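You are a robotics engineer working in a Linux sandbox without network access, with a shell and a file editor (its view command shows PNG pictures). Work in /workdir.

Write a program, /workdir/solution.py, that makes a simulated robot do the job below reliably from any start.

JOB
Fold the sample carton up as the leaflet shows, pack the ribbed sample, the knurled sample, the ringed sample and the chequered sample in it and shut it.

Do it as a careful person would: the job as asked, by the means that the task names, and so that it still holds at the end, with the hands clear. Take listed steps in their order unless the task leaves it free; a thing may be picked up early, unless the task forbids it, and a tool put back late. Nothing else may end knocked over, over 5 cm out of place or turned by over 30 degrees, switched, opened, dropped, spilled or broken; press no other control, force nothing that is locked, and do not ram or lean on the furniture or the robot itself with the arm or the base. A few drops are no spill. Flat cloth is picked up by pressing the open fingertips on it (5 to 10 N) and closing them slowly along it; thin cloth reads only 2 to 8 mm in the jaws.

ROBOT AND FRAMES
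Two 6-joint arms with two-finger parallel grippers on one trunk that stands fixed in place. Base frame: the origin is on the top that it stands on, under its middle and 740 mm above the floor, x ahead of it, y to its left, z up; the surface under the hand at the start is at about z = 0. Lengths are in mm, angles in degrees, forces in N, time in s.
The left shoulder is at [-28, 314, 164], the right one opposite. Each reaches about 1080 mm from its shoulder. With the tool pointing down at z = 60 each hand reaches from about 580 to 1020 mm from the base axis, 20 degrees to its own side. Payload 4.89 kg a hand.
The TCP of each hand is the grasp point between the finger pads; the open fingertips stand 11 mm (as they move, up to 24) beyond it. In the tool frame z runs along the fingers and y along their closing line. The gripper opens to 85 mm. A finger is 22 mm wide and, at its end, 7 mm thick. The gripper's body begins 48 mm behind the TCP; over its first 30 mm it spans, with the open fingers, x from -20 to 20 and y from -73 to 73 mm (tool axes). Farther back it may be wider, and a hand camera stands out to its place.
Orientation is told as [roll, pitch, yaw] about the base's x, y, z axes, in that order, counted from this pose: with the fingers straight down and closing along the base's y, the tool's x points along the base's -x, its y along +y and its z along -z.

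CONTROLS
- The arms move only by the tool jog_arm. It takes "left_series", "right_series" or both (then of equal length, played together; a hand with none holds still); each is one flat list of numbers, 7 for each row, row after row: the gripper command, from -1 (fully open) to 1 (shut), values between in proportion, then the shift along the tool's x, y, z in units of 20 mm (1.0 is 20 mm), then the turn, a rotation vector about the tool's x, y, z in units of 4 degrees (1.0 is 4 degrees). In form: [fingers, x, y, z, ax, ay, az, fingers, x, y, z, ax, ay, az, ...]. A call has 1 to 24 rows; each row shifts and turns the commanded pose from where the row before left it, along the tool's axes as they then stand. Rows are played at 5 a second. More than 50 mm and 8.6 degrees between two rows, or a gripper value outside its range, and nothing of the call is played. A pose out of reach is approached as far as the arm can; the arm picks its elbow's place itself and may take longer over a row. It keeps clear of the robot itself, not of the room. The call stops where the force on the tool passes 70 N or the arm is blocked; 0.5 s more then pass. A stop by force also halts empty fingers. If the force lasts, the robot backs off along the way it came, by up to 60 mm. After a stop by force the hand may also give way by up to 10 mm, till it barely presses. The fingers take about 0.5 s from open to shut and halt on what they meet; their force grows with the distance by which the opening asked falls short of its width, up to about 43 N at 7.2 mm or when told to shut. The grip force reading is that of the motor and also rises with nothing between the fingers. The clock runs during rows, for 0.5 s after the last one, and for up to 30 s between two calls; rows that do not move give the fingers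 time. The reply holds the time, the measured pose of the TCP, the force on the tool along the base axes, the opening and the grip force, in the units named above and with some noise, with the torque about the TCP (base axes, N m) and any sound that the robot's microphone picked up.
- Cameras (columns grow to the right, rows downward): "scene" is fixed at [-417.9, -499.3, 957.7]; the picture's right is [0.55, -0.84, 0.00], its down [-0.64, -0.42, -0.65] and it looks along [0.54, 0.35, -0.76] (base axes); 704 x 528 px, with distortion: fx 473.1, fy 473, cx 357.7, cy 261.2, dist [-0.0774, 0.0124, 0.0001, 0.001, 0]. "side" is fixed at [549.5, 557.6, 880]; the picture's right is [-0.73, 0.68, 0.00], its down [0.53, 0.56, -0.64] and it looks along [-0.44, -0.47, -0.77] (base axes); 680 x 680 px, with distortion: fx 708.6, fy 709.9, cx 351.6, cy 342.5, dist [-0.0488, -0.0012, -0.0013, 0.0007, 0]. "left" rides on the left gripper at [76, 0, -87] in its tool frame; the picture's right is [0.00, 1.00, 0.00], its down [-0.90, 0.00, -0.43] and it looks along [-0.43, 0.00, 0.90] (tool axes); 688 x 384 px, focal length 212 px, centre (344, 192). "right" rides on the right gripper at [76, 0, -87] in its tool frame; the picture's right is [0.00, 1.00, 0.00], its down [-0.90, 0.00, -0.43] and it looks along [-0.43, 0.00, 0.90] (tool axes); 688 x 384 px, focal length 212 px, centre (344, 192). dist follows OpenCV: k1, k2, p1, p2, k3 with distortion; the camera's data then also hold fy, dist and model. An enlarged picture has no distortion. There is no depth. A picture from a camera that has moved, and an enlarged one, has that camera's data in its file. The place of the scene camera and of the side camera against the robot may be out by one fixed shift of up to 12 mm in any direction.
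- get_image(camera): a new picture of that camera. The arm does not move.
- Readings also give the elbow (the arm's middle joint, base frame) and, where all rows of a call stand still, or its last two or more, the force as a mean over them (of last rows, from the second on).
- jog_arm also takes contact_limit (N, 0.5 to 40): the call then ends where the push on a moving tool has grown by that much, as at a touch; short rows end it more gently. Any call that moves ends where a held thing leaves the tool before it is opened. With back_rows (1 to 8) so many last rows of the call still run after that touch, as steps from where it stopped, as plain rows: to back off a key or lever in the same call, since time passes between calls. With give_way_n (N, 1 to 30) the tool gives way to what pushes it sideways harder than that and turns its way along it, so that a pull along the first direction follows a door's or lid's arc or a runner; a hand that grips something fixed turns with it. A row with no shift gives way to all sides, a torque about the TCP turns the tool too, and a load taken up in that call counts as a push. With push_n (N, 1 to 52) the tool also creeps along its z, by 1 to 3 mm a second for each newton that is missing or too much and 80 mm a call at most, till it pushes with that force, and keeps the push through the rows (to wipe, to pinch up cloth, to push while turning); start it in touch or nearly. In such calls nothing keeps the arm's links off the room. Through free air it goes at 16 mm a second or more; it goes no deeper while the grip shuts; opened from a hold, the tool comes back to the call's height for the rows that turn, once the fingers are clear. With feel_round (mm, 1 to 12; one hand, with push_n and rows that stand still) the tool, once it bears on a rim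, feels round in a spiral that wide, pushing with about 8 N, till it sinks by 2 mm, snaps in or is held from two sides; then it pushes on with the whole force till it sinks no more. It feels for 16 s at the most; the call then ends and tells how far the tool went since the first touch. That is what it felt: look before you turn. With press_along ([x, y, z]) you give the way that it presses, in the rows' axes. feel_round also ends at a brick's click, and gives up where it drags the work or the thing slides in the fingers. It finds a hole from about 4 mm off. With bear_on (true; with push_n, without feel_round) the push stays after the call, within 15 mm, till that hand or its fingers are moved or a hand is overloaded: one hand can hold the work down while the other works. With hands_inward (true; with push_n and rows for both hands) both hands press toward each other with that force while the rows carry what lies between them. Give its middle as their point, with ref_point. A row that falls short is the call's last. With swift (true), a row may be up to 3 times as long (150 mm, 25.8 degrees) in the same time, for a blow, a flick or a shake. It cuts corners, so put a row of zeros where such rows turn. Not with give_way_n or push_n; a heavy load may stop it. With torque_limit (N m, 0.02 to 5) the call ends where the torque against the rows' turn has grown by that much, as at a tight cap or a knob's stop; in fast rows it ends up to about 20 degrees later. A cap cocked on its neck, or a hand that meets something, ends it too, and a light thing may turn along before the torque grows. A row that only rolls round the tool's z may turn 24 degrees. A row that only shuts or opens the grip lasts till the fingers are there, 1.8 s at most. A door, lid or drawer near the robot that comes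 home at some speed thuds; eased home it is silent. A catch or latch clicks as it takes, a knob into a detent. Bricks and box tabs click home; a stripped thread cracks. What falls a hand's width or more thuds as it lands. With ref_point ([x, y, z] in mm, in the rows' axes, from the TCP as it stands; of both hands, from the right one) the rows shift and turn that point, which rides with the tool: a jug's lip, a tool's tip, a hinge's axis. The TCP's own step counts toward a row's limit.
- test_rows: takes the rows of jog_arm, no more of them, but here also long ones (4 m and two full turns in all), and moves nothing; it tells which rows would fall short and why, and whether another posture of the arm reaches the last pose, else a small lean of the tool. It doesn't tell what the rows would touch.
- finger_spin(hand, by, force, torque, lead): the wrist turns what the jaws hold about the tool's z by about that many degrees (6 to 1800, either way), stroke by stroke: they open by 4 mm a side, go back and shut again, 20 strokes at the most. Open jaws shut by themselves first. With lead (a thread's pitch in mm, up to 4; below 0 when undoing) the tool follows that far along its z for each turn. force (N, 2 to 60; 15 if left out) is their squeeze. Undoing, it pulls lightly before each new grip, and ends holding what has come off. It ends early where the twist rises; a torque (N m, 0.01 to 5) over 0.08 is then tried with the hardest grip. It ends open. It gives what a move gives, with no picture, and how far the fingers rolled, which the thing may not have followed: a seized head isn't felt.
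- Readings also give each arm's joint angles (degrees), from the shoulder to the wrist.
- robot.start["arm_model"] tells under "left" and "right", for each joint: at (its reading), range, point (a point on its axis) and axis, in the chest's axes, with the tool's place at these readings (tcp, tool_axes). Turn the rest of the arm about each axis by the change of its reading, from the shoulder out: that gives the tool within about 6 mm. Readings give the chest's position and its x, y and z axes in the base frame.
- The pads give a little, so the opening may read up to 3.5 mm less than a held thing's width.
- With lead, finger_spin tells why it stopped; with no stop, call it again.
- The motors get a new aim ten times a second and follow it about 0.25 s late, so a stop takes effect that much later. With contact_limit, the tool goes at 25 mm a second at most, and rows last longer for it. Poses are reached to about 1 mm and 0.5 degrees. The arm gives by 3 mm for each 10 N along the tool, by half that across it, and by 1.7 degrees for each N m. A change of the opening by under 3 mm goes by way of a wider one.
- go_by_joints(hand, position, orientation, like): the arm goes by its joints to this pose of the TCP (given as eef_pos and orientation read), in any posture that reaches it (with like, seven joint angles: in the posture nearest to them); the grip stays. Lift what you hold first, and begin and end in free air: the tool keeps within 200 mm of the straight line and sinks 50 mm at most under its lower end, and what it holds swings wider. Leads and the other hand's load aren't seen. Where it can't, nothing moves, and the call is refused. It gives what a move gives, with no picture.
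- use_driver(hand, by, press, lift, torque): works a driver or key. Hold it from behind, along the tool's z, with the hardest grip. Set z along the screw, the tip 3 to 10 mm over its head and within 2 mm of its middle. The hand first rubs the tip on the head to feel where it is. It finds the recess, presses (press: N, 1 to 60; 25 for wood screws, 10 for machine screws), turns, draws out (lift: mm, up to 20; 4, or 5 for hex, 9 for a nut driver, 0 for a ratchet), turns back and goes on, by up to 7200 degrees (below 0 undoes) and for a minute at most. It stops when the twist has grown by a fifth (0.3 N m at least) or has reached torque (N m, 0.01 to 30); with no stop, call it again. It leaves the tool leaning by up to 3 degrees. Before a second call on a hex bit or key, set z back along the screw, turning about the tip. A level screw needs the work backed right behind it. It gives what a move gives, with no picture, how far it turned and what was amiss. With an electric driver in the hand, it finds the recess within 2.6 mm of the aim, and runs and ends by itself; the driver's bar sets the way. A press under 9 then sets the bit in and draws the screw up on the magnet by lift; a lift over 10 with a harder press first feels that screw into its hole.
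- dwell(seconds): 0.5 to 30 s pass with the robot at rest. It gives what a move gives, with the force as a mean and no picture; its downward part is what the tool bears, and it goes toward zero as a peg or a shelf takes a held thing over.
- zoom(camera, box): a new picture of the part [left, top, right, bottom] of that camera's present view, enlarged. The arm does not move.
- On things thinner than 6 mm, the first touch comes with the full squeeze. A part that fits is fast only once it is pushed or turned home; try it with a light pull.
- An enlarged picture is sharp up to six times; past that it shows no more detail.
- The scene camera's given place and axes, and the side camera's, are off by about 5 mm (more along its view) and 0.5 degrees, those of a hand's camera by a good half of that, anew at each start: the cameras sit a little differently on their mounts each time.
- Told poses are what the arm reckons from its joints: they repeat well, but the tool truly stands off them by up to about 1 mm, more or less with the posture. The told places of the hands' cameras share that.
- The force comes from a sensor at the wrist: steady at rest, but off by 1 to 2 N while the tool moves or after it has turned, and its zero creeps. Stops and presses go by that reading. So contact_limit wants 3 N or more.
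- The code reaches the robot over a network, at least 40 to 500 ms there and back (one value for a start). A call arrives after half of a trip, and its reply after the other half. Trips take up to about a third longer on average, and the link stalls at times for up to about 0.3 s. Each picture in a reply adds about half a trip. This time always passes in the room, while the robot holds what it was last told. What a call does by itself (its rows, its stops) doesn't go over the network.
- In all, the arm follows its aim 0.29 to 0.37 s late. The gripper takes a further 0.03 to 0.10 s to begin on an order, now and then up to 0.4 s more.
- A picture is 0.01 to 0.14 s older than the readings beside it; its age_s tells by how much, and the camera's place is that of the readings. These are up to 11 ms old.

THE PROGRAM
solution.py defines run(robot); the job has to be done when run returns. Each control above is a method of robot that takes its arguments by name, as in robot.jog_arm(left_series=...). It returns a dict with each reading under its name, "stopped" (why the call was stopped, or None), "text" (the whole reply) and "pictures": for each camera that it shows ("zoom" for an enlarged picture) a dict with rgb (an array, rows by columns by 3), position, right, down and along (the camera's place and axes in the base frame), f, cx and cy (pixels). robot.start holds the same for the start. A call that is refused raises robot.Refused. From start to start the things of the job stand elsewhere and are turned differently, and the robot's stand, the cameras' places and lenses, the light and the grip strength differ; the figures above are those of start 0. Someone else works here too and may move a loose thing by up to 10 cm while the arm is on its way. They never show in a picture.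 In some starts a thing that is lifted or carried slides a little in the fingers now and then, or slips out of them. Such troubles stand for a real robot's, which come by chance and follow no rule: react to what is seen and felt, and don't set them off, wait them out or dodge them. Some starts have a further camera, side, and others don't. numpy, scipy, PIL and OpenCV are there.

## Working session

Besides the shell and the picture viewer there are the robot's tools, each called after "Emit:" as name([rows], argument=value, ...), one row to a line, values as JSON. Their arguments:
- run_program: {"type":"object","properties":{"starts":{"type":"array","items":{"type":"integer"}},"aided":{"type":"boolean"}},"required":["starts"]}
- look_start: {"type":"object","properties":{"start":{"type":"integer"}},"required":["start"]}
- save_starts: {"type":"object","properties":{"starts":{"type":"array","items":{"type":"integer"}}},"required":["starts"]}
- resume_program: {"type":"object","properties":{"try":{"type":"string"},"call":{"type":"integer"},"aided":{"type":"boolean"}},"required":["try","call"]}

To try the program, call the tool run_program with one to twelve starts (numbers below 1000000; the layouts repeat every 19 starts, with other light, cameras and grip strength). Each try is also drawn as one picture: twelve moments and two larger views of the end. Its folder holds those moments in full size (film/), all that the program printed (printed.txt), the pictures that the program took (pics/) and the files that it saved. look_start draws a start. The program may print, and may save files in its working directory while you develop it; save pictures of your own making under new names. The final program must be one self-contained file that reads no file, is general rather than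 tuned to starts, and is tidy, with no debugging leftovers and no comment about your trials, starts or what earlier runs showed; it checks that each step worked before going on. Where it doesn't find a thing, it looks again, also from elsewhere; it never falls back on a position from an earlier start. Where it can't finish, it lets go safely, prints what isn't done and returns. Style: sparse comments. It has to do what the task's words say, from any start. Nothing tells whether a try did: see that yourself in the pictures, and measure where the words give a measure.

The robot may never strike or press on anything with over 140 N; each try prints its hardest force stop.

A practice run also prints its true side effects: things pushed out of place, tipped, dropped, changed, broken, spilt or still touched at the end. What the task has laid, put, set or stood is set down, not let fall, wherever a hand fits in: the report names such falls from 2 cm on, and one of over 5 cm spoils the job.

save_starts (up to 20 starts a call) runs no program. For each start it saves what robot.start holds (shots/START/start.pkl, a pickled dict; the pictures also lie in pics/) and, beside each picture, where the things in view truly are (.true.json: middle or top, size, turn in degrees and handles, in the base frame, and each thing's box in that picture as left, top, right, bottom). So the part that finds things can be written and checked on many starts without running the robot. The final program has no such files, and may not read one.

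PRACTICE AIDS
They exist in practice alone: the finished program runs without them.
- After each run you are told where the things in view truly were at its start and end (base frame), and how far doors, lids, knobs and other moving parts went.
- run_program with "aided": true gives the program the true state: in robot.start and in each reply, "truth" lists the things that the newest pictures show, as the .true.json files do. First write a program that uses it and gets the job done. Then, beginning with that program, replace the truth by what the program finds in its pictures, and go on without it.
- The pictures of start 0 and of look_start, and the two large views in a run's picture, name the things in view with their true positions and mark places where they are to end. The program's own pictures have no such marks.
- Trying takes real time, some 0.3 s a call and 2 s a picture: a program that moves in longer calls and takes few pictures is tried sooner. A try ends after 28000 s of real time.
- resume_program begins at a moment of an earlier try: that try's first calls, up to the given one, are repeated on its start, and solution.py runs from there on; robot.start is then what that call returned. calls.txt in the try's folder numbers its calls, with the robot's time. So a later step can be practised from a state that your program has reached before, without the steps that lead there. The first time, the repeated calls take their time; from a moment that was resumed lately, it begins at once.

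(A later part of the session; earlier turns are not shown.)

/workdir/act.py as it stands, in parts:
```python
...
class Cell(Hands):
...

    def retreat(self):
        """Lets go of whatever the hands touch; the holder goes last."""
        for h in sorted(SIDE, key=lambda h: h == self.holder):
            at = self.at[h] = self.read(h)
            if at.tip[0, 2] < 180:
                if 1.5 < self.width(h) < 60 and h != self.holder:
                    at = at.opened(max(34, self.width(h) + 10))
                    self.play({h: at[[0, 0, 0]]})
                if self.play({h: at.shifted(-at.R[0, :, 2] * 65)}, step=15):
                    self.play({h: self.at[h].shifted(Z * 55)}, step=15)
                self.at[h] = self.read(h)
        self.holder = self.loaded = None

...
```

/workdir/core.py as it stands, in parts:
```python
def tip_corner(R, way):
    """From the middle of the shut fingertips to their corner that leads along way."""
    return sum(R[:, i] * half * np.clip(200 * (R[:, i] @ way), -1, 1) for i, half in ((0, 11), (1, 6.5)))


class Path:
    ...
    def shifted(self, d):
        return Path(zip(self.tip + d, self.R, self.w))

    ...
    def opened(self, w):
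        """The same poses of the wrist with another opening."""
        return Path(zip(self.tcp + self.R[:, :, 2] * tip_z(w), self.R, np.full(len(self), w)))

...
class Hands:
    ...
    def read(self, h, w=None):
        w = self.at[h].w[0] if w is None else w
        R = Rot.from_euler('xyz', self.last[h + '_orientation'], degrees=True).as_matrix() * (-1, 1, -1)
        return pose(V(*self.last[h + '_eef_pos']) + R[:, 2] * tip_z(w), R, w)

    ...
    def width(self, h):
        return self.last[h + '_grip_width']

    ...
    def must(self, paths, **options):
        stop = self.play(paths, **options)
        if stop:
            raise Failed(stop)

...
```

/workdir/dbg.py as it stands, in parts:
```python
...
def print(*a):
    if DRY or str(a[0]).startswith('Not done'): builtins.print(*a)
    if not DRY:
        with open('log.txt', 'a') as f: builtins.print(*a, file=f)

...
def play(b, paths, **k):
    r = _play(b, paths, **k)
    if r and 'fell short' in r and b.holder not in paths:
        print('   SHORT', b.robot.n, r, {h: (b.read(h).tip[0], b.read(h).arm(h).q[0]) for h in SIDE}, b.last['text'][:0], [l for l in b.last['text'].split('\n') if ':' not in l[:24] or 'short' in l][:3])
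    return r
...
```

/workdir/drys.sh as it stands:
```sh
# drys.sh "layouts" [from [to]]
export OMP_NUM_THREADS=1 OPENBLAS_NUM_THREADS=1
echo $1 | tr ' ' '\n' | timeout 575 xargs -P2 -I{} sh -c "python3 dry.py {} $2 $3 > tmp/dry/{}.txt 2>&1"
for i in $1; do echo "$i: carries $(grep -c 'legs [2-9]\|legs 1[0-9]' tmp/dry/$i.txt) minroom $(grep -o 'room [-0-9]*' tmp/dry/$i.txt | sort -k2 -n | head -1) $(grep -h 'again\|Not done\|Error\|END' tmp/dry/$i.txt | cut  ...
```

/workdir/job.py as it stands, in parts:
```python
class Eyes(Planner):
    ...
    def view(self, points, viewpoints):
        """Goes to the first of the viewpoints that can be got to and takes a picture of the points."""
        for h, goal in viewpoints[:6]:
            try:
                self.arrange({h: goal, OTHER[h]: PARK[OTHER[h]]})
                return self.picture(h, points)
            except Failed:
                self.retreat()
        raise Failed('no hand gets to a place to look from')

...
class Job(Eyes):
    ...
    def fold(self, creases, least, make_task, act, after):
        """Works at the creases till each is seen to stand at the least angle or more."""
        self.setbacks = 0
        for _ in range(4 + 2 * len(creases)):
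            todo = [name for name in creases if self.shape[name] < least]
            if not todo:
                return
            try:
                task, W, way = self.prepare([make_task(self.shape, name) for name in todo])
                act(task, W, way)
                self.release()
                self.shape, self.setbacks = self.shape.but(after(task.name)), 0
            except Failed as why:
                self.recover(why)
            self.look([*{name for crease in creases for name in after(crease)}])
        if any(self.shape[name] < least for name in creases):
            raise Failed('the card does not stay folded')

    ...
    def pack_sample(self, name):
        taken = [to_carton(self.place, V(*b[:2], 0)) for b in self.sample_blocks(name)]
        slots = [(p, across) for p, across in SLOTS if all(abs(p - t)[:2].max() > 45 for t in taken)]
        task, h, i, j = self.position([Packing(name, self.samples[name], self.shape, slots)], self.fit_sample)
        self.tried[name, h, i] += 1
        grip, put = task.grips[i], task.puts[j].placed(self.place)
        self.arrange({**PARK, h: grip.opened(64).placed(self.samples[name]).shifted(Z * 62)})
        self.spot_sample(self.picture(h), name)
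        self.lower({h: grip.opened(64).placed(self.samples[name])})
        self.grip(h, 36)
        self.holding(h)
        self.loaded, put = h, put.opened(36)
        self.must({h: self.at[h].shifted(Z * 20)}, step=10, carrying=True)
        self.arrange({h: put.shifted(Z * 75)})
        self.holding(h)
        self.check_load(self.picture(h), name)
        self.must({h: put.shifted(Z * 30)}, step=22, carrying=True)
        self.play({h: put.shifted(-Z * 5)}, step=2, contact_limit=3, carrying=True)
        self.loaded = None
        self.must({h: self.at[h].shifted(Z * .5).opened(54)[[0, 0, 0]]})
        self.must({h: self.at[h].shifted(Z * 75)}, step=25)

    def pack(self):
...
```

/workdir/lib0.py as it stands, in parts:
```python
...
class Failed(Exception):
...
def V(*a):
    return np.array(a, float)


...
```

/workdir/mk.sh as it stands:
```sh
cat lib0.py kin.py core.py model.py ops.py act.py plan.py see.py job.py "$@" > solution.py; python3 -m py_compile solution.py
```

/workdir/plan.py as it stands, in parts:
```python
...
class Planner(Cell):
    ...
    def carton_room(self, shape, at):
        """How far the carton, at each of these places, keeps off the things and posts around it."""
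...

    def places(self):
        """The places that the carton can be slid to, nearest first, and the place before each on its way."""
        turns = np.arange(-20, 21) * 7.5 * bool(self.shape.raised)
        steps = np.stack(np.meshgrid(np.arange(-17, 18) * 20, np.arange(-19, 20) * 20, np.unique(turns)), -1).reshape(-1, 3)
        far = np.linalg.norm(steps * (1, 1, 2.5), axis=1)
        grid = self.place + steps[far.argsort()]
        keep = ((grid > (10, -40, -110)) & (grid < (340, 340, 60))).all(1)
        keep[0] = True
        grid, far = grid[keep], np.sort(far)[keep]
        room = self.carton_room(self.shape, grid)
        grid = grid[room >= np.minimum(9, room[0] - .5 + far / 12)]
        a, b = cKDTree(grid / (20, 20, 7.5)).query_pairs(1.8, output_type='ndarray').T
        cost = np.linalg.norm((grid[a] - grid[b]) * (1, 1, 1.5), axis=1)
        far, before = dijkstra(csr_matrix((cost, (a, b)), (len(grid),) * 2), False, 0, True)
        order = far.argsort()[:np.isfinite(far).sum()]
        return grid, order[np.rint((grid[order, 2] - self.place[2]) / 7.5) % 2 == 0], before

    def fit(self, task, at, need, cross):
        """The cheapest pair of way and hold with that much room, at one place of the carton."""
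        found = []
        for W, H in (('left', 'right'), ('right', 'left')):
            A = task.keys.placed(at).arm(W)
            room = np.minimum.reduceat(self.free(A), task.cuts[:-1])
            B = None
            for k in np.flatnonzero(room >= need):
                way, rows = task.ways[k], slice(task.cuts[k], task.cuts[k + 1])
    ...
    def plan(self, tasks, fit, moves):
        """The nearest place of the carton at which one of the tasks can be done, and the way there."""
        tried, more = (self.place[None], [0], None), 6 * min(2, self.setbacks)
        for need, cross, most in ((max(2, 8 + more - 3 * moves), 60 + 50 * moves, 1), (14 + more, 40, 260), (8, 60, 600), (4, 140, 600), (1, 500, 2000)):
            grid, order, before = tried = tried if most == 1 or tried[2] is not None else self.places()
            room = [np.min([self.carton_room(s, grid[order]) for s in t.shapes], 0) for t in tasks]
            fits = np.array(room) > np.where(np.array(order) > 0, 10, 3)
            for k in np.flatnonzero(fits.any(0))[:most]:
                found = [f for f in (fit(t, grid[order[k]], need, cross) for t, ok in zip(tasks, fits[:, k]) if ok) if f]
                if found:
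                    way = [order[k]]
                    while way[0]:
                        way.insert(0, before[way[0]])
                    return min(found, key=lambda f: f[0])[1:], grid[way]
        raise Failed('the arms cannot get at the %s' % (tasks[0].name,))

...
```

```bash
cd /workdir && python3 - <<'E'
def sub(f,a,b):
    s=open(f).read(); assert a in s,(f,a); open(f,'w').write(s.replace(a,b))
s=open('plan.py').read()
a=s.index("    def places(self):"); b=s.index("    def fit(self")
s=s[:a]+'''    def places(self, margin, fine):
        """The places that the carton can be slid to, nearest first, and the place before each on its way."""
        cell = V(20, 20, 7.5) / fine
        steps = np.mgrid[-17 * fine:17 * fine + 1, -19 * fine:19 * fine + 1, -20 * fine:20 * fine + 1].reshape(3, -1).T
        steps = steps[(steps[:, 2] == 0) | bool(self.shape.raised)]
        steps = steps[np.linalg.norm(steps, axis=1).argsort()]
        grid = self.place + steps * cell
        keep = ((grid > (10, -40, -110)) & (grid < (340, 340, 60))).all(1) | ~steps.any(1)
        grid, steps = grid[keep], steps[keep]
        room = np.concatenate([self.carton_room(self.shape, g) for g in np.array_split(grid, 20)])
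        keep = room >= np.minimum(margin, room[0] - .5 + np.linalg.norm(steps * cell, axis=1) / 12)
        grid, steps = grid[keep], steps[keep]
        a, b = cKDTree(steps).query_pairs(1.8, output_type='ndarray').T
        cost = np.linalg.norm((grid[a] - grid[b]) * (1, 1, 1.5), axis=1)
        far, before = dijkstra(csr_matrix((cost, (a, b)), (len(grid),) * 2), False, 0, True)
        order = far.argsort()[:np.isfinite(far).sum()]
        return grid, order[steps[order, 2] % 2 == 0], before

'''+s[b:]
a=s.index("        tried, more = "); b=s.index("            for k in np.flatnonzero(fits.any(0))")
s=s[:a]+'''        more, maps = 6 * min(2, self.setbacks), {(2, 0): (self.place[None], [0], None)}
        for need, cross, most, kind in ((max(2, 8 + more - 3 * moves), 60 + 50 * moves, 1, (2, 0)), (14 + more, 40, 260, (9, 1)),
                                        (8, 60, 600, (9, 1)), (4, 140, 600, (9, 1)), (4, 500, 2500, (1, 2)), (0, 500, 1200, (1, 1))):
            grid, order, before = maps[kind] = maps.get(kind) or self.places(*kind)
            fits = np.array([np.min([self.carton_room(s, grid[order]) for s in t.shapes], 0) > kind[0] + 1 for t in tasks])
'''+s[b:]
open('plan.py','w').write(s)
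E
sh mk.sh dbg.py aid.py; time sh drys.sh "13 7" 5; cut -c1-110 tmp/dry/13.txt | grep plan | tail -22
```

```text
13: carries 7 minroom room 9  1 END 1024|
7: carries 6 minroom room 8  1 END 957|
[0 t529] plan flap right [107. 225.   7.] cost 0 room 18 legs 15 cpu 3
[10 t548] plan flap right [115.4 233.4   4.6] cost 0 room 20 legs 5 cpu 0
[20 t568] plan flap right [115.4 233.4   4.6] cost 0 room 20 legs 1 cpu 0
[36 t600] plan ('wing', 1) right [115.4 233.4   4.6] cost 15 room 9 legs 1 cpu 0
[53 t646] plan ('wing', -1) right [ 95.4 193.4  19.6] cost 15 room 10 legs 5 cpu 2
[63 t666] plan ('wing', -1) right [ 95.4 193.4  19.6] cost 15 room 10 legs 1 cpu 0
[80 t713] plan back right [155.4 193.4   4.6] cost 0 room 14 legs 4 cpu 0
[89 t732] plan back right [155.4 193.4   4.6] cost 0 room 14 legs 1 cpu 0
[105 t772] plan ribbed right [155.4 193.4   4.6] [ 0.  0. -1.] legs 1 cpu 0
[122 t810] plan knurled right [155.4 173.4   4.6] [ 0.   0.3 -1. ] legs 2 cpu 0
[131 t829] plan knurled right [155.4 173.4   4.6] [ 0.   0.3 -1. ] legs 1 cpu 0
[149 t872] plan ringed right [155.4 173.4   4.6] [ 0.   0.5 -0.9] legs 1 cpu 0
[167 t912] plan chequered right [155.4 153.4   4.6] [-0.3  0.  -1. ] legs 2 cpu 0
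[177 t931] plan chequered right [155.4 153.4   4.6] [-0.3  0.  -1. ] legs 1 cpu 0
[192 t962] plan lid right [135.4 133.4  34.6] cost 0 room 25 legs 5 cpu 5
[202 t984] plan lid right [135.4 133.4  34.6] cost 0 room 25 legs 1 cpu 0
real	0m23.261s
user	0m40.914s
sys	0m0.850s
```

```bash
cd /workdir && python3 - <<'E'
def sub(f,a,b):
    s=open(f).read(); assert a in s,(f,a); open(f,'w').write(s.replace(a,b))
sub('act.py','''    def retreat(self):
        """Lets go of whatever the hands touch; the holder goes last."""
''','''    def set_down(self):
        """Lowers the sample till it is borne, and lets go of it."""
        h, self.loaded = self.loaded, None
        at = self.at[h]
        self.play({h: at.shifted(Z * (-2 - at.tip[0, 2] - tip_corner(at.R[0], -Z)[2]))}, step=2, contact_limit=3, carrying=True)
        self.play({h: self.at[h].shifted(Z * .5).opened(54)[[0, 0, 0]]})
        self.play({h: self.at[h].shifted(Z * 75)}, step=25)

    def retreat(self):
        """Lets go of whatever the hands touch; the holder goes last."""
        if self.loaded and self.width(self.loaded) > self.at[self.loaded].w[0] + 3:
            self.set_down()
''')
sub('job.py','''        self.play({h: put.shifted(-Z * 5)}, step=2, contact_limit=3, carrying=True)
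        self.loaded = None
        self.must({h: self.at[h].shifted(Z * .5).opened(54)[[0, 0, 0]]})
        self.must({h: self.at[h].shifted(Z * 75)}, step=25)
''','''        self.set_down()
''')
sub('job.py','''            except Failed:
                self.retreat()
        raise Failed('no hand gets''','''            except Failed as why:
                print('view', why)
                self.retreat()
        raise Failed('no hand gets''')
E
sh mk.sh dbg.py aid.py; sh drys.sh "1" 8
```

```text
1: carries 1 minroom room 19  1 END 805|
```

Emit:
run_program(starts=[31,32,33,34,35,36,37,38,39,44,46,49], aided=true)

```text
start 31: the program ran to its end; ended at 980 s after 419 calls; force stops 0; side effects: none; picture: runs/059_start31/film.png
truly, at the start (base frame, mm): sample carton middle [72.0, 182.0, 2.0], turned 168.0 degrees; ribbed sample middle [172.0, -270.0, 16.0], turned -99.0 degrees; sample carton inside top [72.0, 180.0, 3.0], turned 168.0 degrees; knurled sample middle [247.0, -284.0, 16.0], turned -103.0 degrees; ringed sample middle [321.0, -299.0, 16.0], turned -99.0 degrees; chequered sample middle [396.0, -314.0, 16.0], turned -103.0 degrees; sample carton leaflet middle [492.0, 83.0, 133.0], turned -75.0 degrees; sample board middle [282.0, -291.0, 4.0], turned -101.0 degrees; sample carton left back ear middle [153.0, 50.0, 2.0], turned to 0.0 degrees (shut 90.0, open 0.0); sample carton left side middle [177.0, 159.0, 2.0], turned to -0.0 degrees (shut 90.0, open 0.0)
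truly, at the end (base frame, mm): sample carton middle [136.0, 137.0, 2.0], turned -157.0 degrees; ribbed sample middle [172.0, -270.0, 16.0], turned -99.0 degrees; sample carton inside top [137.0, 135.0, 3.0], turned -157.0 degrees; knurled sample middle [247.0, -284.0, 16.0], turned -103.0 degrees; ringed sample middle [321.0, -299.0, 16.0], turned -99.0 degrees; chequered sample middle [396.0, -314.0, 16.0], turned -103.0 degrees; sample carton right lid wing middle [138.0, -63.0, 99.0], turned to 90.4 degrees (shut 90.0, open 0.0); sample carton lid middle [212.0, -41.0, 81.0], turned to 0.3 degrees (shut 90.0, open 0.0); sample carton right back ear middle [121.0, 37.0, 27.0], turned to 85.3 degrees (shut 90.0, open 0.0); sample carton lid flap middle [239.0, -103.0, 150.0], turned to 47.3 degrees (shut 90.0, open 0.0); sample carton left lid wing middle [279.0, -2.0, 99.0], turned to 90.7 degrees (shut 90.0, open 0.0); sample carton right side middle [61.0, 104.0, 27.0], turned to 89.6 degrees (shut 90.0, open 0.0); sample carton back wall middle [178.0, 38.0, 17.0], turned to 36.5 degrees (shut 90.0, open 0.0); sample carton left back ear middle [218.0, 79.0, 27.0], turned to 86.1 degrees (shut 90.0, open 0.0); sample carton wall top middle [103.0, 213.0, 52.0], turned to 92.3 degrees (shut 90.0, open 0.0); sample carton left side middle [211.0, 169.0, 27.0], turned to 90.1 degrees (shut 90.0, open 0.0)
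truly, parts that move: sample carton left back ear turns from 90 (shut) to 0 (open) degrees: 0 at the start, -27.9 to 155.1 on the way, 86.1 at the end; sample carton left side turns from 90 (shut) to 0 (open) degrees: -0 at the start, -0 to 146.5 on the way, 90.1 at the end; sample carton left front ear turns from 90 (shut) to 0 (open) degrees: -0 at the start, -27.9 to 149.7 on the way, 89.6 at the end; sample carton front wall turns from 90 (shut) to 0 (open) degrees: -0 at the start, -0 to 90.5 on the way, 89.4 at the end; sample carton back wall turns from 90 (shut) to 0 (open) degrees: -0 at the start, -0.7 to 36.5 on the way, 36.5 at the end; sample carton right side turns from 90 (shut) to 0 (open) degrees: -0 at the start, -0 to 148.2 on the way, 89.6 at the end; sample carton right back ear turns from 90 (shut) to 0 (open) degrees: 0 at the start, -34.2 to 153.1 on the way, 85.3 at the end; sample carton lid turns from 90 (shut) to 0 (open) degrees: -0 at the start, -3.1 to 11.5 on the way, 0.3 at the end
Not done: raise the back wall; pack the samples; shut the lid. Reason: the card does not stay folded.

start 32: the program ran to its end; ended at 1169 s after 459 calls; force stops 0; side effects: none; picture: runs/059_start32/film.png
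truly, at the start (base frame, mm): sample carton middle [37.0, 165.0, 2.0], turned 172.0 degrees; ribbed sample middle [307.0, -293.0, 17.0], turned 66.0 degrees; sample carton inside top [37.0, 164.0, 3.0], turned 172.0 degrees; knurled sample middle [239.0, -259.0, 17.0], turned 61.0 degrees; ringed sample middle [171.0, -225.0, 17.0], turned 65.0 degrees; chequered sample middle [103.0, -192.0, 17.0], turned 62.0 degrees; sample carton leaflet middle [390.0, 105.0, 133.0], turned -97.0 degrees
truly, at the end (base frame, mm): sample carton middle [153.0, 196.0, 2.0], turned -177.0 degrees; ribbed sample middle [306.0, -293.0, 16.0], turned 67.0 degrees; sample carton inside top [153.0, 195.0, 3.0], turned -177.0 degrees; knurled sample middle [238.0, -260.0, 16.0], turned 62.0 degrees; ringed sample middle [169.0, -227.0, 16.0], turned 66.0 degrees; chequered sample middle [101.0, -195.0, 16.0], turned 63.0 degrees; sample carton left lid wing middle [241.0, 14.0, 96.0], turned to 89.8 degrees (shut 90.0, open 0.0); sample carton lid middle [165.0, 2.0, 78.0], turned to -1.3 degrees (shut 90.0, open 0.0); sample carton lid flap middle [169.0, -69.0, 144.0], turned to 44.6 degrees (shut 90.0, open 0.0); sample carton left back ear middle [211.0, 115.0, 27.0], turned to 86.8 degrees (shut 90.0, open 0.0); sample carton right lid wing middle [88.0, 6.0, 96.0], turned to 92.9 degrees (shut 90.0, open 0.0); sample carton leaflet middle [390.0, 105.0, 133.0], turned -97.0 degrees; sample carton back wall middle [160.0, 89.0, 17.0], turned to 35.8 degrees (shut 90.0, open 0.0); sample carton left side middle [235.0, 201.0, 27.0], turned to 90.1 degrees (shut 90.0, open 0.0); sample carton right back ear middle [105.0, 108.0, 27.0], turned to 85.9 degrees (shut 90.0, open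 0.0); sample carton wall top middle [149.0, 280.0, 52.0], turned to 92.3 degrees (shut 90.0, open 0.0)
truly, parts that move: sample carton left front ear turns from 90 (shut) to 0 (open) degrees: 0 at the start, -27.9 to 151 on the way, 89.6 at the end; sample carton left side turns from 90 (shut) to 0 (open) degrees: -0 at the start, -0 to 146.7 on the way, 90.1 at the end; sample carton left back ear turns from 90 (shut) to 0 (open) degrees: 0 at the start, -27.9 to 156.5 on the way, 86.8 at the end; sample carton back wall turns from 90 (shut) to 0 (open) degrees: -0 at the start, -0.9 to 37.3 on the way, 35.8 at the end; sample carton front wall turns from 90 (shut) to 0 (open) degrees: 0 at the start, 0 to 90.5 on the way, 89.5 at the end; sample carton left lid wing turns from 90 (shut) to 0 (open) degrees: -0 at the start, -0.1 to 156.3 on the way, 89.8 at the end; sample carton wall top turns from 90 (shut) to 0 (open) degrees: 0 at the start, 0 to 94.1 on the way, 92.3 at the end; sample carton right side turns from 90 (shut) to 0 (open) degrees: -0 at the start, -0 to 146.8 on the way, 89.9 at the end
Not done: raise the back wall; pack the samples; shut the lid. Reason: the card does not stay folded.

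start 33: the program ran to its end; ended at 1059 s after 448 calls; force stops 0; side effects: none; picture: runs/059_start33/film.png
truly, at the start (base frame, mm): sample carton middle [15.0, 216.0, 2.0], turned 173.0 degrees; ribbed sample middle [41.0, -248.0, 16.0], turned -79.0 degrees; sample carton inside top [15.0, 214.0, 3.0], turned 173.0 degrees; knurled sample middle [116.0, -237.0, 16.0], turned -84.0 degrees; ringed sample middle [191.0, -226.0, 16.0], turned -80.0 degrees; chequered sample middle [266.0, -215.0, 16.0], turned -83.0 degrees; sample carton leaflet middle [437.0, 119.0, 133.0], turned -100.0 degrees
truly, at the end (base frame, mm): sample carton middle [119.0, 179.0, 2.0], turned -163.0 degrees; ribbed sample middle [41.0, -248.0, 16.0], turned -79.0 degrees; sample carton inside top [120.0, 177.0, 3.0], turned -163.0 degrees; knurled sample middle [116.0, -237.0, 16.0], turned -84.0 degrees; ringed sample middle [191.0, -226.0, 16.0], turned -80.0 degrees; chequered sample middle [266.0, -215.0, 16.0], turned -83.0 degrees; sample carton right lid wing middle [102.0, -24.0, 94.0], turned to 90.4 degrees (shut 90.0, open 0.0); sample carton right back ear middle [94.0, 82.0, 27.0], turned to 85.5 degrees (shut 90.0, open 0.0); sample carton right side middle [41.0, 155.0, 27.0], turned to 89.4 degrees (shut 90.0, open 0.0); sample carton lid middle [178.0, -8.0, 76.0], turned to -4.1 degrees (shut 90.0, open 0.0); sample carton back wall middle [151.0, 77.0, 17.0], turned to 36.5 degrees (shut 90.0, open 0.0); sample carton left lid wing middle [249.0, 22.0, 94.0], turned to 90.0 degrees (shut 90.0, open 0.0); sample carton left back ear middle [196.0, 114.0, 27.0], turned to 86.0 degrees (shut 90.0, open 0.0); sample carton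 lid flap middle [199.0, -76.0, 140.0], turned to 50.5 degrees (shut 90.0, open 0.0); sample carton wall top middle [94.0, 259.0, 53.0], turned to 89.6 degrees (shut 90.0, open 0.0); sample carton inner wall middle [96.0, 255.0, 27.0], turned to 89.6 degrees (shut 90.0, open 0.0)
truly, parts that move: sample carton left side turns from 90 (shut) to 0 (open) degrees: -0 at the start, -0 to 146.7 on the way, 89.4 at the end; sample carton left front ear turns from 90 (shut) to 0 (open) degrees: -0 at the start, -27.9 to 151.8 on the way, 89.6 at the end; sample carton left back ear turns from 90 (shut) to 0 (open) degrees: 0 at the start, -27.9 to 155.3 on the way, 86 at the end; sample carton back wall turns from 90 (shut) to 0 (open) degrees: -0 at the start, -3.7 to 37.7 on the way, 36.5 at the end; sample carton lid turns from 90 (shut) to 0 (open) degrees: -0 at the start, -12.6 to 9.5 on the way, -4.1 at the end; sample carton left lid wing turns from 90 (shut) to 0 (open) degrees: 0 at the start, 0 to 155.8 on the way, 90 at the end; sample carton right back ear turns from 90 (shut) to 0 (open) degrees: 0 at the start, -27.6 to 155.3 on the way, 85.5 at the end; sample carton right side turns from 90 (shut) to 0 (open) degrees: -0 at the start, -0 to 146.1 on the way, 89.4 at the end
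Not done: raise the back wall; pack the samples; shut the lid. Reason: the card does not stay folded.

start 34: the program ran to its end; ended at 1183 s after 454 calls; force stops 0; side effects: none; picture: runs/059_start34/film.png
truly, at the start (base frame, mm): sample carton middle [171.0, 216.0, 2.0], turned -168.0 degrees; ribbed sample middle [342.0, -255.0, 16.0], turned 89.0 degrees; sample carton inside top [171.0, 214.0, 3.0], turned -168.0 degrees; knurled sample middle [266.0, -250.0, 16.0], turned 84.0 degrees; ringed sample middle [191.0, -245.0, 16.0], turned 88.0 degrees; chequered sample middle [115.0, -241.0, 16.0], turned 85.0 degrees; sample carton leaflet middle [426.0, 121.0, 133.0], turned -77.0 degrees; sample carton left lid wing middle [312.0, 19.0, 2.0], turned to 0.0 degrees (shut 90.0, open 0.0); sample carton left back ear middle [299.0, 129.0, 2.0], turned to 0.0 degrees (shut 90.0, open 0.0); sample board middle [230.0, -248.0, 4.0], turned 86.0 degrees; sample carton left side middle [276.0, 238.0, 2.0], turned to -0.0 degrees (shut 90.0, open 0.0)
truly, at the end (base frame, mm): sample carton middle [172.0, 158.0, 2.0], turned 168.0 degrees; ribbed sample middle [342.0, -255.0, 16.0], turned 89.0 degrees; sample carton inside top [172.0, 156.0, 3.0], turned 168.0 degrees; knurled sample middle [266.0, -250.0, 16.0], turned 84.0 degrees; ringed sample middle [191.0, -245.0, 16.0], turned 88.0 degrees; chequered sample middle [115.0, -241.0, 16.0], turned 85.0 degrees; sample carton right lid wing middle [59.0, -12.0, 93.0], turned to 93.7 degrees (shut 90.0, open 0.0); sample carton lid middle [132.0, -36.0, 74.0], turned to -2.1 degrees (shut 90.0, open 0.0); sample carton lid flap middle [117.0, -106.0, 139.0], turned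 to 49.4 degrees (shut 90.0, open 0.0); sample carton left lid wing middle [208.0, -44.0, 93.0], turned to 90.5 degrees (shut 90.0, open 0.0); sample carton right back ear middle [103.0, 85.0, 27.0], turned to 85.8 degrees (shut 90.0, open 0.0); sample carton back wall middle [150.0, 52.0, 16.0], turned to 34.7 degrees (shut 90.0, open 0.0); sample carton left back ear middle [207.0, 63.0, 27.0], turned to 86.2 degrees (shut 90.0, open 0.0); sample carton right side middle [93.0, 174.0, 27.0], turned to 89.5 degrees (shut 90.0, open 0.0); sample carton left side middle [252.0, 141.0, 27.0], turned to 90.3 degrees (shut 90.0, open 0.0); sample carton wall top middle [190.0, 239.0, 53.0], turned to 90.9 degrees (shut 90.0, open 0.0)
truly, parts that move: sample carton left lid wing turns from 90 (shut) to 0 (open) degrees: 0 at the start, 0 to 157.7 on the way, 90.5 at the end; sample carton left back ear turns from 90 (shut) to 0 (open) degrees: 0 at the start, -27.9 to 155.8 on the way, 86.2 at the end; sample carton left side turns from 90 (shut) to 0 (open) degrees: -0 at the start, -0 to 146.8 on the way, 90.3 at the end; sample carton back wall turns from 90 (shut) to 0 (open) degrees: -0 at the start, -1.8 to 37.2 on the way, 34.7 at the end; sample carton front wall turns from 90 (shut) to 0 (open) degrees: -0 at the start, -0.1 to 90.5 on the way, 89.4 at the end; sample carton right side turns from 90 (shut) to 0 (open) degrees: -0 at the start, -0 to 146.5 on the way, 89.5 at the end; sample carton left front ear turns from 90 (shut) to 0 (open) degrees: -0 at the start, -27.9 to 156.8 on the way, 89.6 at the end; sample carton right back ear turns from 90 (shut) to 0 (open) degrees: 0 at the start, -27.9 to 155.4 on the way, 85.8 at the end
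Not done: raise the back wall; pack the samples; shut the lid. Reason: the card does not stay folded.

start 35: the program ran to its end; ended at 1042 s after 404 calls; force stops 1, the hardest at 70 N; side effects: none; picture: runs/059_start35/film.png
truly, at the start (base frame, mm): sample carton middle [102.0, 204.0, 2.0], turned -169.0 degrees; ribbed sample middle [4.0, -246.0, 16.0], turned -85.0 degrees; sample carton inside top [102.0, 202.0, 3.0], turned -169.0 degrees; knurled sample middle [80.0, -243.0, 16.0], turned -90.0 degrees; ringed sample middle [156.0, -239.0, 16.0], turned -85.0 degrees; chequered sample middle [232.0, -236.0, 16.0], turned -89.0 degrees; sample carton leaflet middle [453.0, 14.0, 133.0], turned -99.0 degrees; sample carton left lid wing middle [240.0, 5.0, 2.0], turned to 0.0 degrees (shut 90.0, open 0.0); sample carton left back ear middle [228.0, 115.0, 2.0], turned to 0.0 degrees (shut 90.0, open 0.0); sample carton lid middle [145.0, -11.0, 2.0], turned to 0.0 degrees (shut 90.0, open 0.0); sample carton lid flap middle [165.0, -111.0, 2.0], turned to 0.0 degrees (shut 90.0, open 0.0); sample carton left side middle [207.0, 225.0, 2.0], turned to -0.0 degrees (shut 90.0, open 0.0)
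truly, at the end (base frame, mm): sample carton middle [273.0, 289.0, 2.0], turned 170.0 degrees; ribbed sample middle [4.0, -246.0, 16.0], turned -85.0 degrees; sample carton inside top [273.0, 287.0, 3.0], turned 170.0 degrees; knurled sample middle [80.0, -243.0, 16.0], turned -90.0 degrees; ringed sample middle [156.0, -239.0, 16.0], turned -85.0 degrees; chequered sample middle [232.0, -236.0, 16.0], turned -89.0 degrees; sample carton right lid wing middle [160.0, 95.0, 61.0], turned to 90.6 degrees (shut 90.0, open 0.0); sample carton right back ear middle [206.0, 214.0, 27.0], turned to 85.6 degrees (shut 90.0, open 0.0); sample carton lid middle [235.0, 79.0, 41.0], turned to -2.1 degrees (shut 90.0, open 0.0); sample carton lid flap middle [220.0, -4.0, 84.0], turned to 55.1 degrees (shut 90.0, open 0.0); sample carton back wall middle [254.0, 180.0, 10.0], turned to 18.7 degrees (shut 90.0, open 0.0); sample carton left lid wing middle [316.0, 67.0, 61.0], turned to 75.4 degrees (shut 90.0, open 0.0); sample carton left back ear middle [310.0, 195.0, 27.0], turned to 86.0 degrees (shut 90.0, open 0.0); sample carton right side middle [193.0, 303.0, 27.0], turned to 89.2 degrees (shut 90.0, open 0.0); sample carton left side middle [354.0, 274.0, 27.0], turned to 90.0 degrees (shut 90.0, open 0.0); sample carton wall top middle [288.0, 371.0, 53.0], turned to 90.5 degrees (shut 90.0, open 0.0)
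truly, parts that move: sample carton left lid wing turns from 90 (shut) to 0 (open) degrees: 0 at the start, 0 to 156.6 on the way, 75.4 at the end; sample carton left back ear turns from 90 (shut) to 0 (open) degrees: 0 at the start, -27.9 to 155.6 on the way, 86 at the end; sample carton lid turns from 90 (shut) to 0 (open) degrees: 0 at the start, -2.5 to 3.7 on the way, -2.1 at the end; sample carton lid flap turns from 90 (shut) to 0 (open) degrees: 0 at the start, -0.1 to 102.2 on the way, 55.1 at the end; sample carton left side turns from 90 (shut) to 0 (open) degrees: -0 at the start, -0 to 146.7 on the way, 90 at the end; sample carton back wall turns from 90 (shut) to 0 (open) degrees: -0 at the start, -2 to 49.8 on the way, 18.7 at the end; sample carton left front ear turns from 90 (shut) to 0 (open) degrees: -0 at the start, -27.9 to 155.3 on the way, 89.6 at the end; sample carton right back ear turns from 90 (shut) to 0 (open) degrees: 0 at the start, -27.9 to 154.9 on the way, 85.6 at the end
Not done: raise the back wall; pack the samples; shut the lid. Reason: the card does not stay folded.

start 36: the program ran to its end; ended at 1149 s after 441 calls; force stops 0; side effects: none; picture: runs/059_start36/film.png
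truly, at the start (base frame, mm): sample carton middle [66.0, 236.0, 2.0], turned -146.0 degrees; ribbed sample middle [186.0, -258.0, 16.0], turned -68.0 degrees; sample carton inside top [67.0, 234.0, 3.0], turned -146.0 degrees; knurled sample middle [257.0, -232.0, 16.0], turned -73.0 degrees; ringed sample middle [329.0, -207.0, 16.0], turned -68.0 degrees; chequered sample middle [400.0, -181.0, 16.0], turned -72.0 degrees; sample carton leaflet middle [465.0, 109.0, 133.0], turned -91.0 degrees; sample board middle [291.0, -220.0, 4.0], turned -70.0 degrees
truly, at the end (base frame, mm): sample carton middle [154.0, 215.0, 2.0], turned -157.0 degrees; ribbed sample middle [186.0, -258.0, 16.0], turned -68.0 degrees; sample carton inside top [154.0, 214.0, 3.0], turned -157.0 degrees; knurled sample middle [257.0, -232.0, 16.0], turned -73.0 degrees; ringed sample middle [329.0, -207.0, 16.0], turned -68.0 degrees; chequered sample middle [400.0, -181.0, 16.0], turned -72.0 degrees; sample carton right back ear middle [139.0, 117.0, 26.0], turned to 87.6 degrees (shut 90.0, open 0.0); sample carton right side middle [79.0, 183.0, 27.0], turned to 91.3 degrees (shut 90.0, open 0.0); sample carton right lid wing middle [160.0, -5.0, 72.0], turned to 76.8 degrees (shut 90.0, open 0.0); sample carton back wall middle [196.0, 116.0, 16.0], turned to 34.1 degrees (shut 90.0, open 0.0); sample carton left back ear middle [236.0, 158.0, 27.0], turned to 86.5 degrees (shut 90.0, open 0.0); sample carton wall top middle [121.0, 292.0, 52.0], turned to 93.3 degrees (shut 90.0, open 0.0); sample carton lid middle [236.0, 25.0, 53.0], turned to -17.9 degrees (shut 90.0, open 0.0); sample carton right front ear middle [73.0, 271.0, 26.0], turned to 89.6 degrees (shut 90.0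, open 0.0); sample carton inner wall middle [122.0, 288.0, 27.0], turned to 85.9 degrees (shut 90.0, open 0.0); sample carton left lid wing middle [306.0, 58.0, 73.0], turned to 90.5 degrees (shut 90.0, open 0.0)
truly, parts that move: sample carton left back ear turns from 90 (shut) to 0 (open) degrees: 0 at the start, -29.4 to 156.4 on the way, 86.5 at the end; sample carton back wall turns from 90 (shut) to 0 (open) degrees: -0 at the start, -1.8 to 87.6 on the way, 34.1 at the end; sample carton left side turns from 90 (shut) to 0 (open) degrees: -0 at the start, -0 to 147.2 on the way, 90.5 at the end; sample carton left lid wing turns from 90 (shut) to 0 (open) degrees: 0 at the start, 0 to 155.7 on the way, 90.5 at the end; sample carton lid turns from 90 (shut) to 0 (open) degrees: 0 at the start, -48.7 to 7.6 on the way, -17.9 at the end; sample carton right back ear turns from 90 (shut) to 0 (open) degrees: 0 at the start, -27.9 to 155.6 on the way, 87.6 at the end; sample carton right side turns from 90 (shut) to 0 (open) degrees: -0 at the start, -0 to 146.6 on the way, 91.3 at the end; sample carton right lid wing turns from 90 (shut) to 0 (open) degrees: 0 at the start, 0 to 157 on the way, 76.8 at the end
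Not done: raise the back wall; pack the samples; shut the lid. Reason: the card does not stay folded.

start 37: the program ran to its end; ended at 1044 s after 436 calls; force stops 1, the hardest at 70 N; side effects: none; picture: runs/059_start37/film.png
truly, at the start (base frame, mm): sample carton middle [29.0, 201.0, 2.0], turned -169.0 degrees; ribbed sample middle [42.0, -215.0, 16.0], turned -103.0 degrees; sample carton inside top [29.0, 200.0, 3.0], turned -169.0 degrees; knurled sample middle [115.0, -235.0, 16.0], turned -108.0 degrees; ringed sample middle [188.0, -255.0, 16.0], turned -104.0 degrees; chequered sample middle [262.0, -276.0, 16.0], turned -107.0 degrees; sample carton leaflet middle [450.0, 109.0, 133.0], turned -78.0 degrees; sample carton left lid wing middle [166.0, 1.0, 2.0], turned to 0.0 degrees (shut 90.0, open 0.0); sample carton left back ear middle [155.0, 112.0, 2.0], turned to 0.0 degrees (shut 90.0, open 0.0); sample board middle [150.0, -245.0, 4.0], turned -106.0 degrees; sample carton lid flap middle [89.0, -115.0, 2.0], turned to 0.0 degrees (shut 90.0, open 0.0); sample carton lid middle [70.0, -14.0, 2.0], turned to 0.0 degrees (shut 90.0, open 0.0)
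truly, at the end (base frame, mm): sample carton middle [201.0, 195.0, 2.0], turned -169.0 degrees; ribbed sample middle [42.0, -215.0, 16.0], turned -103.0 degrees; sample carton inside top [202.0, 194.0, 3.0], turned -169.0 degrees; knurled sample middle [115.0, -235.0, 16.0], turned -108.0 degrees; ringed sample middle [188.0, -255.0, 16.0], turned -104.0 degrees; chequered sample middle [262.0, -276.0, 16.0], turned -107.0 degrees; sample carton left lid wing middle [312.0, 25.0, 95.0], turned to 89.5 degrees (shut 90.0, open 0.0); sample carton left back ear middle [269.0, 122.0, 27.0], turned to 86.4 degrees (shut 90.0, open 0.0); sample carton left side middle [281.0, 211.0, 27.0], turned to 90.1 degrees (shut 90.0, open 0.0); sample carton lid middle [238.0, 3.0, 76.0], turned to -2.4 degrees (shut 90.0, open 0.0); sample carton back wall middle [221.0, 90.0, 17.0], turned to 35.8 degrees (shut 90.0, open 0.0); sample carton wall top middle [186.0, 278.0, 53.0], turned to 88.3 degrees (shut 90.0, open 0.0); sample carton leaflet middle [450.0, 109.0, 133.0], turned -78.0 degrees; sample carton right back ear middle [165.0, 101.0, 27.0], turned to 84.8 degrees (shut 90.0, open 0.0); sample carton right lid wing middle [161.0, -3.0, 95.0], turned to 92.5 degrees (shut 90.0, open 0.0); sample carton lid flap middle [250.0, -65.0, 142.0], turned to 54.5 degrees (shut 90.0, open 0.0)
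truly, parts that move: sample carton left lid wing turns from 90 (shut) to 0 (open) degrees: 0 at the start, 0 to 157.8 on the way, 89.5 at the end; sample carton left back ear turns from 90 (shut) to 0 (open) degrees: 0 at the start, -17.8 to 155.9 on the way, 86.4 at the end; sample carton lid flap turns from 90 (shut) to 0 (open) degrees: 0 at the start, 0 to 101.9 on the way, 54.5 at the end; sample carton lid turns from 90 (shut) to 0 (open) degrees: 0 at the start, -2.4 to 13.2 on the way, -2.4 at the end; sample carton left side turns from 90 (shut) to 0 (open) degrees: -0 at the start, -0 to 142.7 on the way, 90.1 at the end; sample carton back wall turns from 90 (shut) to 0 (open) degrees: -0 at the start, -7.7 to 38.1 on the way, 35.8 at the end; sample carton right back ear turns from 90 (shut) to 0 (open) degrees: 0 at the start, -27.9 to 140.1 on the way, 84.8 at the end; sample carton right side turns from 90 (shut) to 0 (open) degrees: -0 at the start, -0 to 146.6 on the way, 89.2 at the end
Not done: raise the back wall; pack the samples; shut the lid. Reason: the card does not stay folded.

start 38: the program ran to its end; ended at 1272 s after 449 calls; force stops 1, the hardest at 70 N; side effects: none; picture: runs/059_start38/film.png
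truly, at the start (base frame, mm): sample carton middle [20.0, 165.0, 2.0], turned 165.0 degrees; ribbed sample middle [97.0, -279.0, 16.0], turned -62.0 degrees; sample carton inside top [20.0, 164.0, 3.0], turned 165.0 degrees; knurled sample middle [166.0, -246.0, 16.0], turned -67.0 degrees; ringed sample middle [235.0, -214.0, 16.0], turned -63.0 degrees; chequered sample middle [304.0, -182.0, 16.0], turned -67.0 degrees; sample carton leaflet middle [410.0, 188.0, 133.0], turned -100.0 degrees; sample board middle [199.0, -231.0, 4.0], turned -65.0 degrees
truly, at the end (base frame, mm): sample carton middle [198.0, 218.0, 2.0], turned -180.0 degrees; ribbed sample middle [97.0, -279.0, 16.0], turned -62.0 degrees; sample carton inside top [198.0, 217.0, 3.0], turned -180.0 degrees; knurled sample middle [166.0, -246.0, 16.0], turned -67.0 degrees; ringed sample middle [235.0, -214.0, 16.0], turned -63.0 degrees; chequered sample middle [304.0, -182.0, 16.0], turned -67.0 degrees; sample carton left lid wing middle [277.0, 7.0, 61.0], turned to 84.0 degrees (shut 90.0, open 0.0); sample carton left back ear middle [251.0, 134.0, 27.0], turned to 87.1 degrees (shut 90.0, open 0.0); sample carton lid middle [198.0, 8.0, 41.0], turned to -22.5 degrees (shut 90.0, open 0.0); sample carton back wall middle [198.0, 110.0, 15.0], turned to 31.7 degrees (shut 90.0, open 0.0); sample carton leaflet middle [410.0, 188.0, 133.0], turned -100.0 degrees; sample carton right lid wing middle [122.0, 7.0, 61.0], turned to 92.5 degrees (shut 90.0, open 0.0); sample carton right back ear middle [145.0, 133.0, 27.0], turned to 85.3 degrees (shut 90.0, open 0.0); sample carton left side middle [280.0, 218.0, 27.0], turned to 89.7 degrees (shut 90.0, open 0.0); sample carton lid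 flap middle [198.0, -85.0, 71.0], turned to 44.0 degrees (shut 90.0, open 0.0); sample carton right side middle [117.0, 218.0, 27.0], turned to 89.7 degrees (shut 90.0, open 0.0)
truly, parts that move: sample carton left front ear turns from 90 (shut) to 0 (open) degrees: -0 at the start, -31.3 to 157.6 on the way, 89.6 at the end; sample carton left side turns from 90 (shut) to 0 (open) degrees: -0 at the start, -0 to 147.6 on the way, 89.7 at the end; sample carton left back ear turns from 90 (shut) to 0 (open) degrees: 0 at the start, -31.3 to 156 on the way, 87.1 at the end; sample carton back wall turns from 90 (shut) to 0 (open) degrees: -0 at the start, -1.2 to 39.2 on the way, 31.7 at the end; sample carton front wall turns from 90 (shut) to 0 (open) degrees: -0 at the start, -0 to 90.5 on the way, 89.5 at the end; sample carton left lid wing turns from 90 (shut) to 0 (open) degrees: 0 at the start, 0 to 156.6 on the way, 84 at the end; sample carton right side turns from 90 (shut) to 0 (open) degrees: -0 at the start, -0 to 146.6 on the way, 89.7 at the end; sample carton lid turns from 90 (shut) to 0 (open) degrees: 0 at the start, -41.4 to 4.4 on the way, -22.5 at the end
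Not done: raise the back wall; pack the samples; shut the lid. Reason: the card does not stay folded.

start 39: the program ran to its end; ended at 1058 s after 410 calls; force stops 0; side effects: none; picture: runs/059_start39/film.png
truly, at the start (base frame, mm): sample carton middle [167.0, 182.0, 2.0], turned 150.0 degrees; ribbed sample middle [180.0, -278.0, 16.0], turned -75.0 degrees; sample carton inside top [166.0, 180.0, 3.0], turned 150.0 degrees; knurled sample middle [254.0, -262.0, 16.0], turned -80.0 degrees; ringed sample middle [328.0, -246.0, 16.0], turned -76.0 degrees; chequered sample middle [403.0, -231.0, 16.0], turned -80.0 degrees; sample carton leaflet middle [478.0, 70.0, 133.0], turned -104.0 degrees; sample carton left front ear middle [316.0, 227.0, 2.0], turned to -0.0 degrees (shut 90.0, open 0.0); sample carton left side middle [260.0, 129.0, 2.0], turned to -0.0 degrees (shut 90.0, open 0.0); sample board middle [289.0, -255.0, 4.0], turned -78.0 degrees; sample carton left back ear middle [205.0, 32.0, 2.0], turned to 0.0 degrees (shut 90.0, open 0.0)
truly, at the end (base frame, mm): sample carton middle [236.0, 301.0, 2.0], turned 168.0 degrees; ribbed sample middle [180.0, -278.0, 16.0], turned -75.0 degrees; sample carton inside top [235.0, 299.0, 3.0], turned 168.0 degrees; knurled sample middle [254.0, -262.0, 16.0], turned -80.0 degrees; ringed sample middle [328.0, -246.0, 16.0], turned -76.0 degrees; chequered sample middle [403.0, -231.0, 16.0], turned -80.0 degrees; sample carton right lid wing middle [116.0, 104.0, 36.0], turned to 90.0 degrees (shut 90.0, open 0.0); sample carton right back ear middle [166.0, 228.0, 27.0], turned to 84.6 degrees (shut 90.0, open 0.0); sample carton back wall middle [213.0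, 194.0, 15.0], turned to 30.7 degrees (shut 90.0, open 0.0); sample carton lid middle [192.0, 94.0, 17.0], turned to -38.4 degrees (shut 90.0, open 0.0); sample carton left back ear middle [270.0, 207.0, 27.0], turned to 86.0 degrees (shut 90.0, open 0.0); sample carton left lid wing middle [271.0, 71.0, 35.0], turned to 75.2 degrees (shut 90.0, open 0.0); sample carton right side middle [155.0, 318.0, 27.0], turned to 89.3 degrees (shut 90.0, open 0.0); sample carton lid flap middle [172.0, 0.0, 20.0], turned to 49.5 degrees (shut 90.0, open 0.0); sample carton left side middle [316.0, 284.0, 27.0], turned to 89.6 degrees (shut 90.0, open 0.0); sample carton wall top middle [253.0, 383.0, 52.0], turned to 91.8 degrees (shut 90.0, open 0.0)
truly, parts that move: sample carton left front ear turns from 90 (shut) to 0 (open) degrees: -0 at the start, -27.9 to 154.7 on the way, 89.6 at the end; sample carton left side turns from 90 (shut) to 0 (open) degrees: -0 at the start, -0 to 146.6 on the way, 89.6 at the end; sample carton left back ear turns from 90 (shut) to 0 (open) degrees: 0 at the start, -27.9 to 155.4 on the way, 86 at the end; sample carton front wall turns from 90 (shut) to 0 (open) degrees: -0 at the start, -0.4 to 90.5 on the way, 89.4 at the end; sample carton wall top turns from 90 (shut) to 0 (open) degrees: -0 at the start, -0.9 to 93.1 on the way, 91.8 at the end; sample carton inner wall turns from 90 (shut) to 0 (open) degrees: -0 at the start, -0 to 112.4 on the way, 87.4 at the end; sample carton right side turns from 90 (shut) to 0 (open) degrees: -0 at the start, -0 to 146.5 on the way, 89.3 at the end; sample carton back wall turns from 90 (shut) to 0 (open) degrees: -0 at the start, -5 to 64.6 on the way, 30.7 at the end
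Not done: raise the back wall; pack the samples; shut the lid. Reason: the card does not stay folded.

start 44: the program ran to its end; ended at 943 s after 401 calls; force stops 0; side effects: none; picture: runs/059_start44/film.png
truly, at the start (base frame, mm): sample carton middle [210.0, 164.0, 2.0], turned 179.0 degrees; ribbed sample middle [204.0, -254.0, 16.0], turned -108.0 degrees; sample carton inside top [210.0, 162.0, 3.0], turned 179.0 degrees; knurled sample middle [275.0, -280.0, 16.0], turned -113.0 degrees; ringed sample middle [347.0, -307.0, 16.0], turned -109.0 degrees; chequered sample middle [418.0, -334.0, 16.0], turned -112.0 degrees; sample carton leaflet middle [453.0, 102.0, 133.0], turned -86.0 degrees; sample carton left back ear middle [315.0, 51.0, 2.0], turned to 0.0 degrees (shut 90.0, open 0.0); sample carton left lid wing middle [303.0, -60.0, 2.0], turned to 0.0 degrees (shut 90.0, open 0.0); sample carton left side middle [317.0, 162.0, 2.0], turned to -0.0 degrees (shut 90.0, open 0.0); sample carton lid middle [206.0, -55.0, 2.0], turned to 0.0 degrees (shut 90.0, open 0.0); sample carton back wall middle [208.0, 52.0, 2.0], turned to -0.0 degrees (shut 90.0, open 0.0); sample board middle [309.0, -293.0, 4.0], turned -111.0 degrees; sample carton lid flap middle [205.0, -157.0, 2.0], turned to 0.0 degrees (shut 90.0, open 0.0); sample carton left front ear middle [319.0, 275.0, 2.0], turned to -0.0 degrees (shut 90.0, open 0.0)
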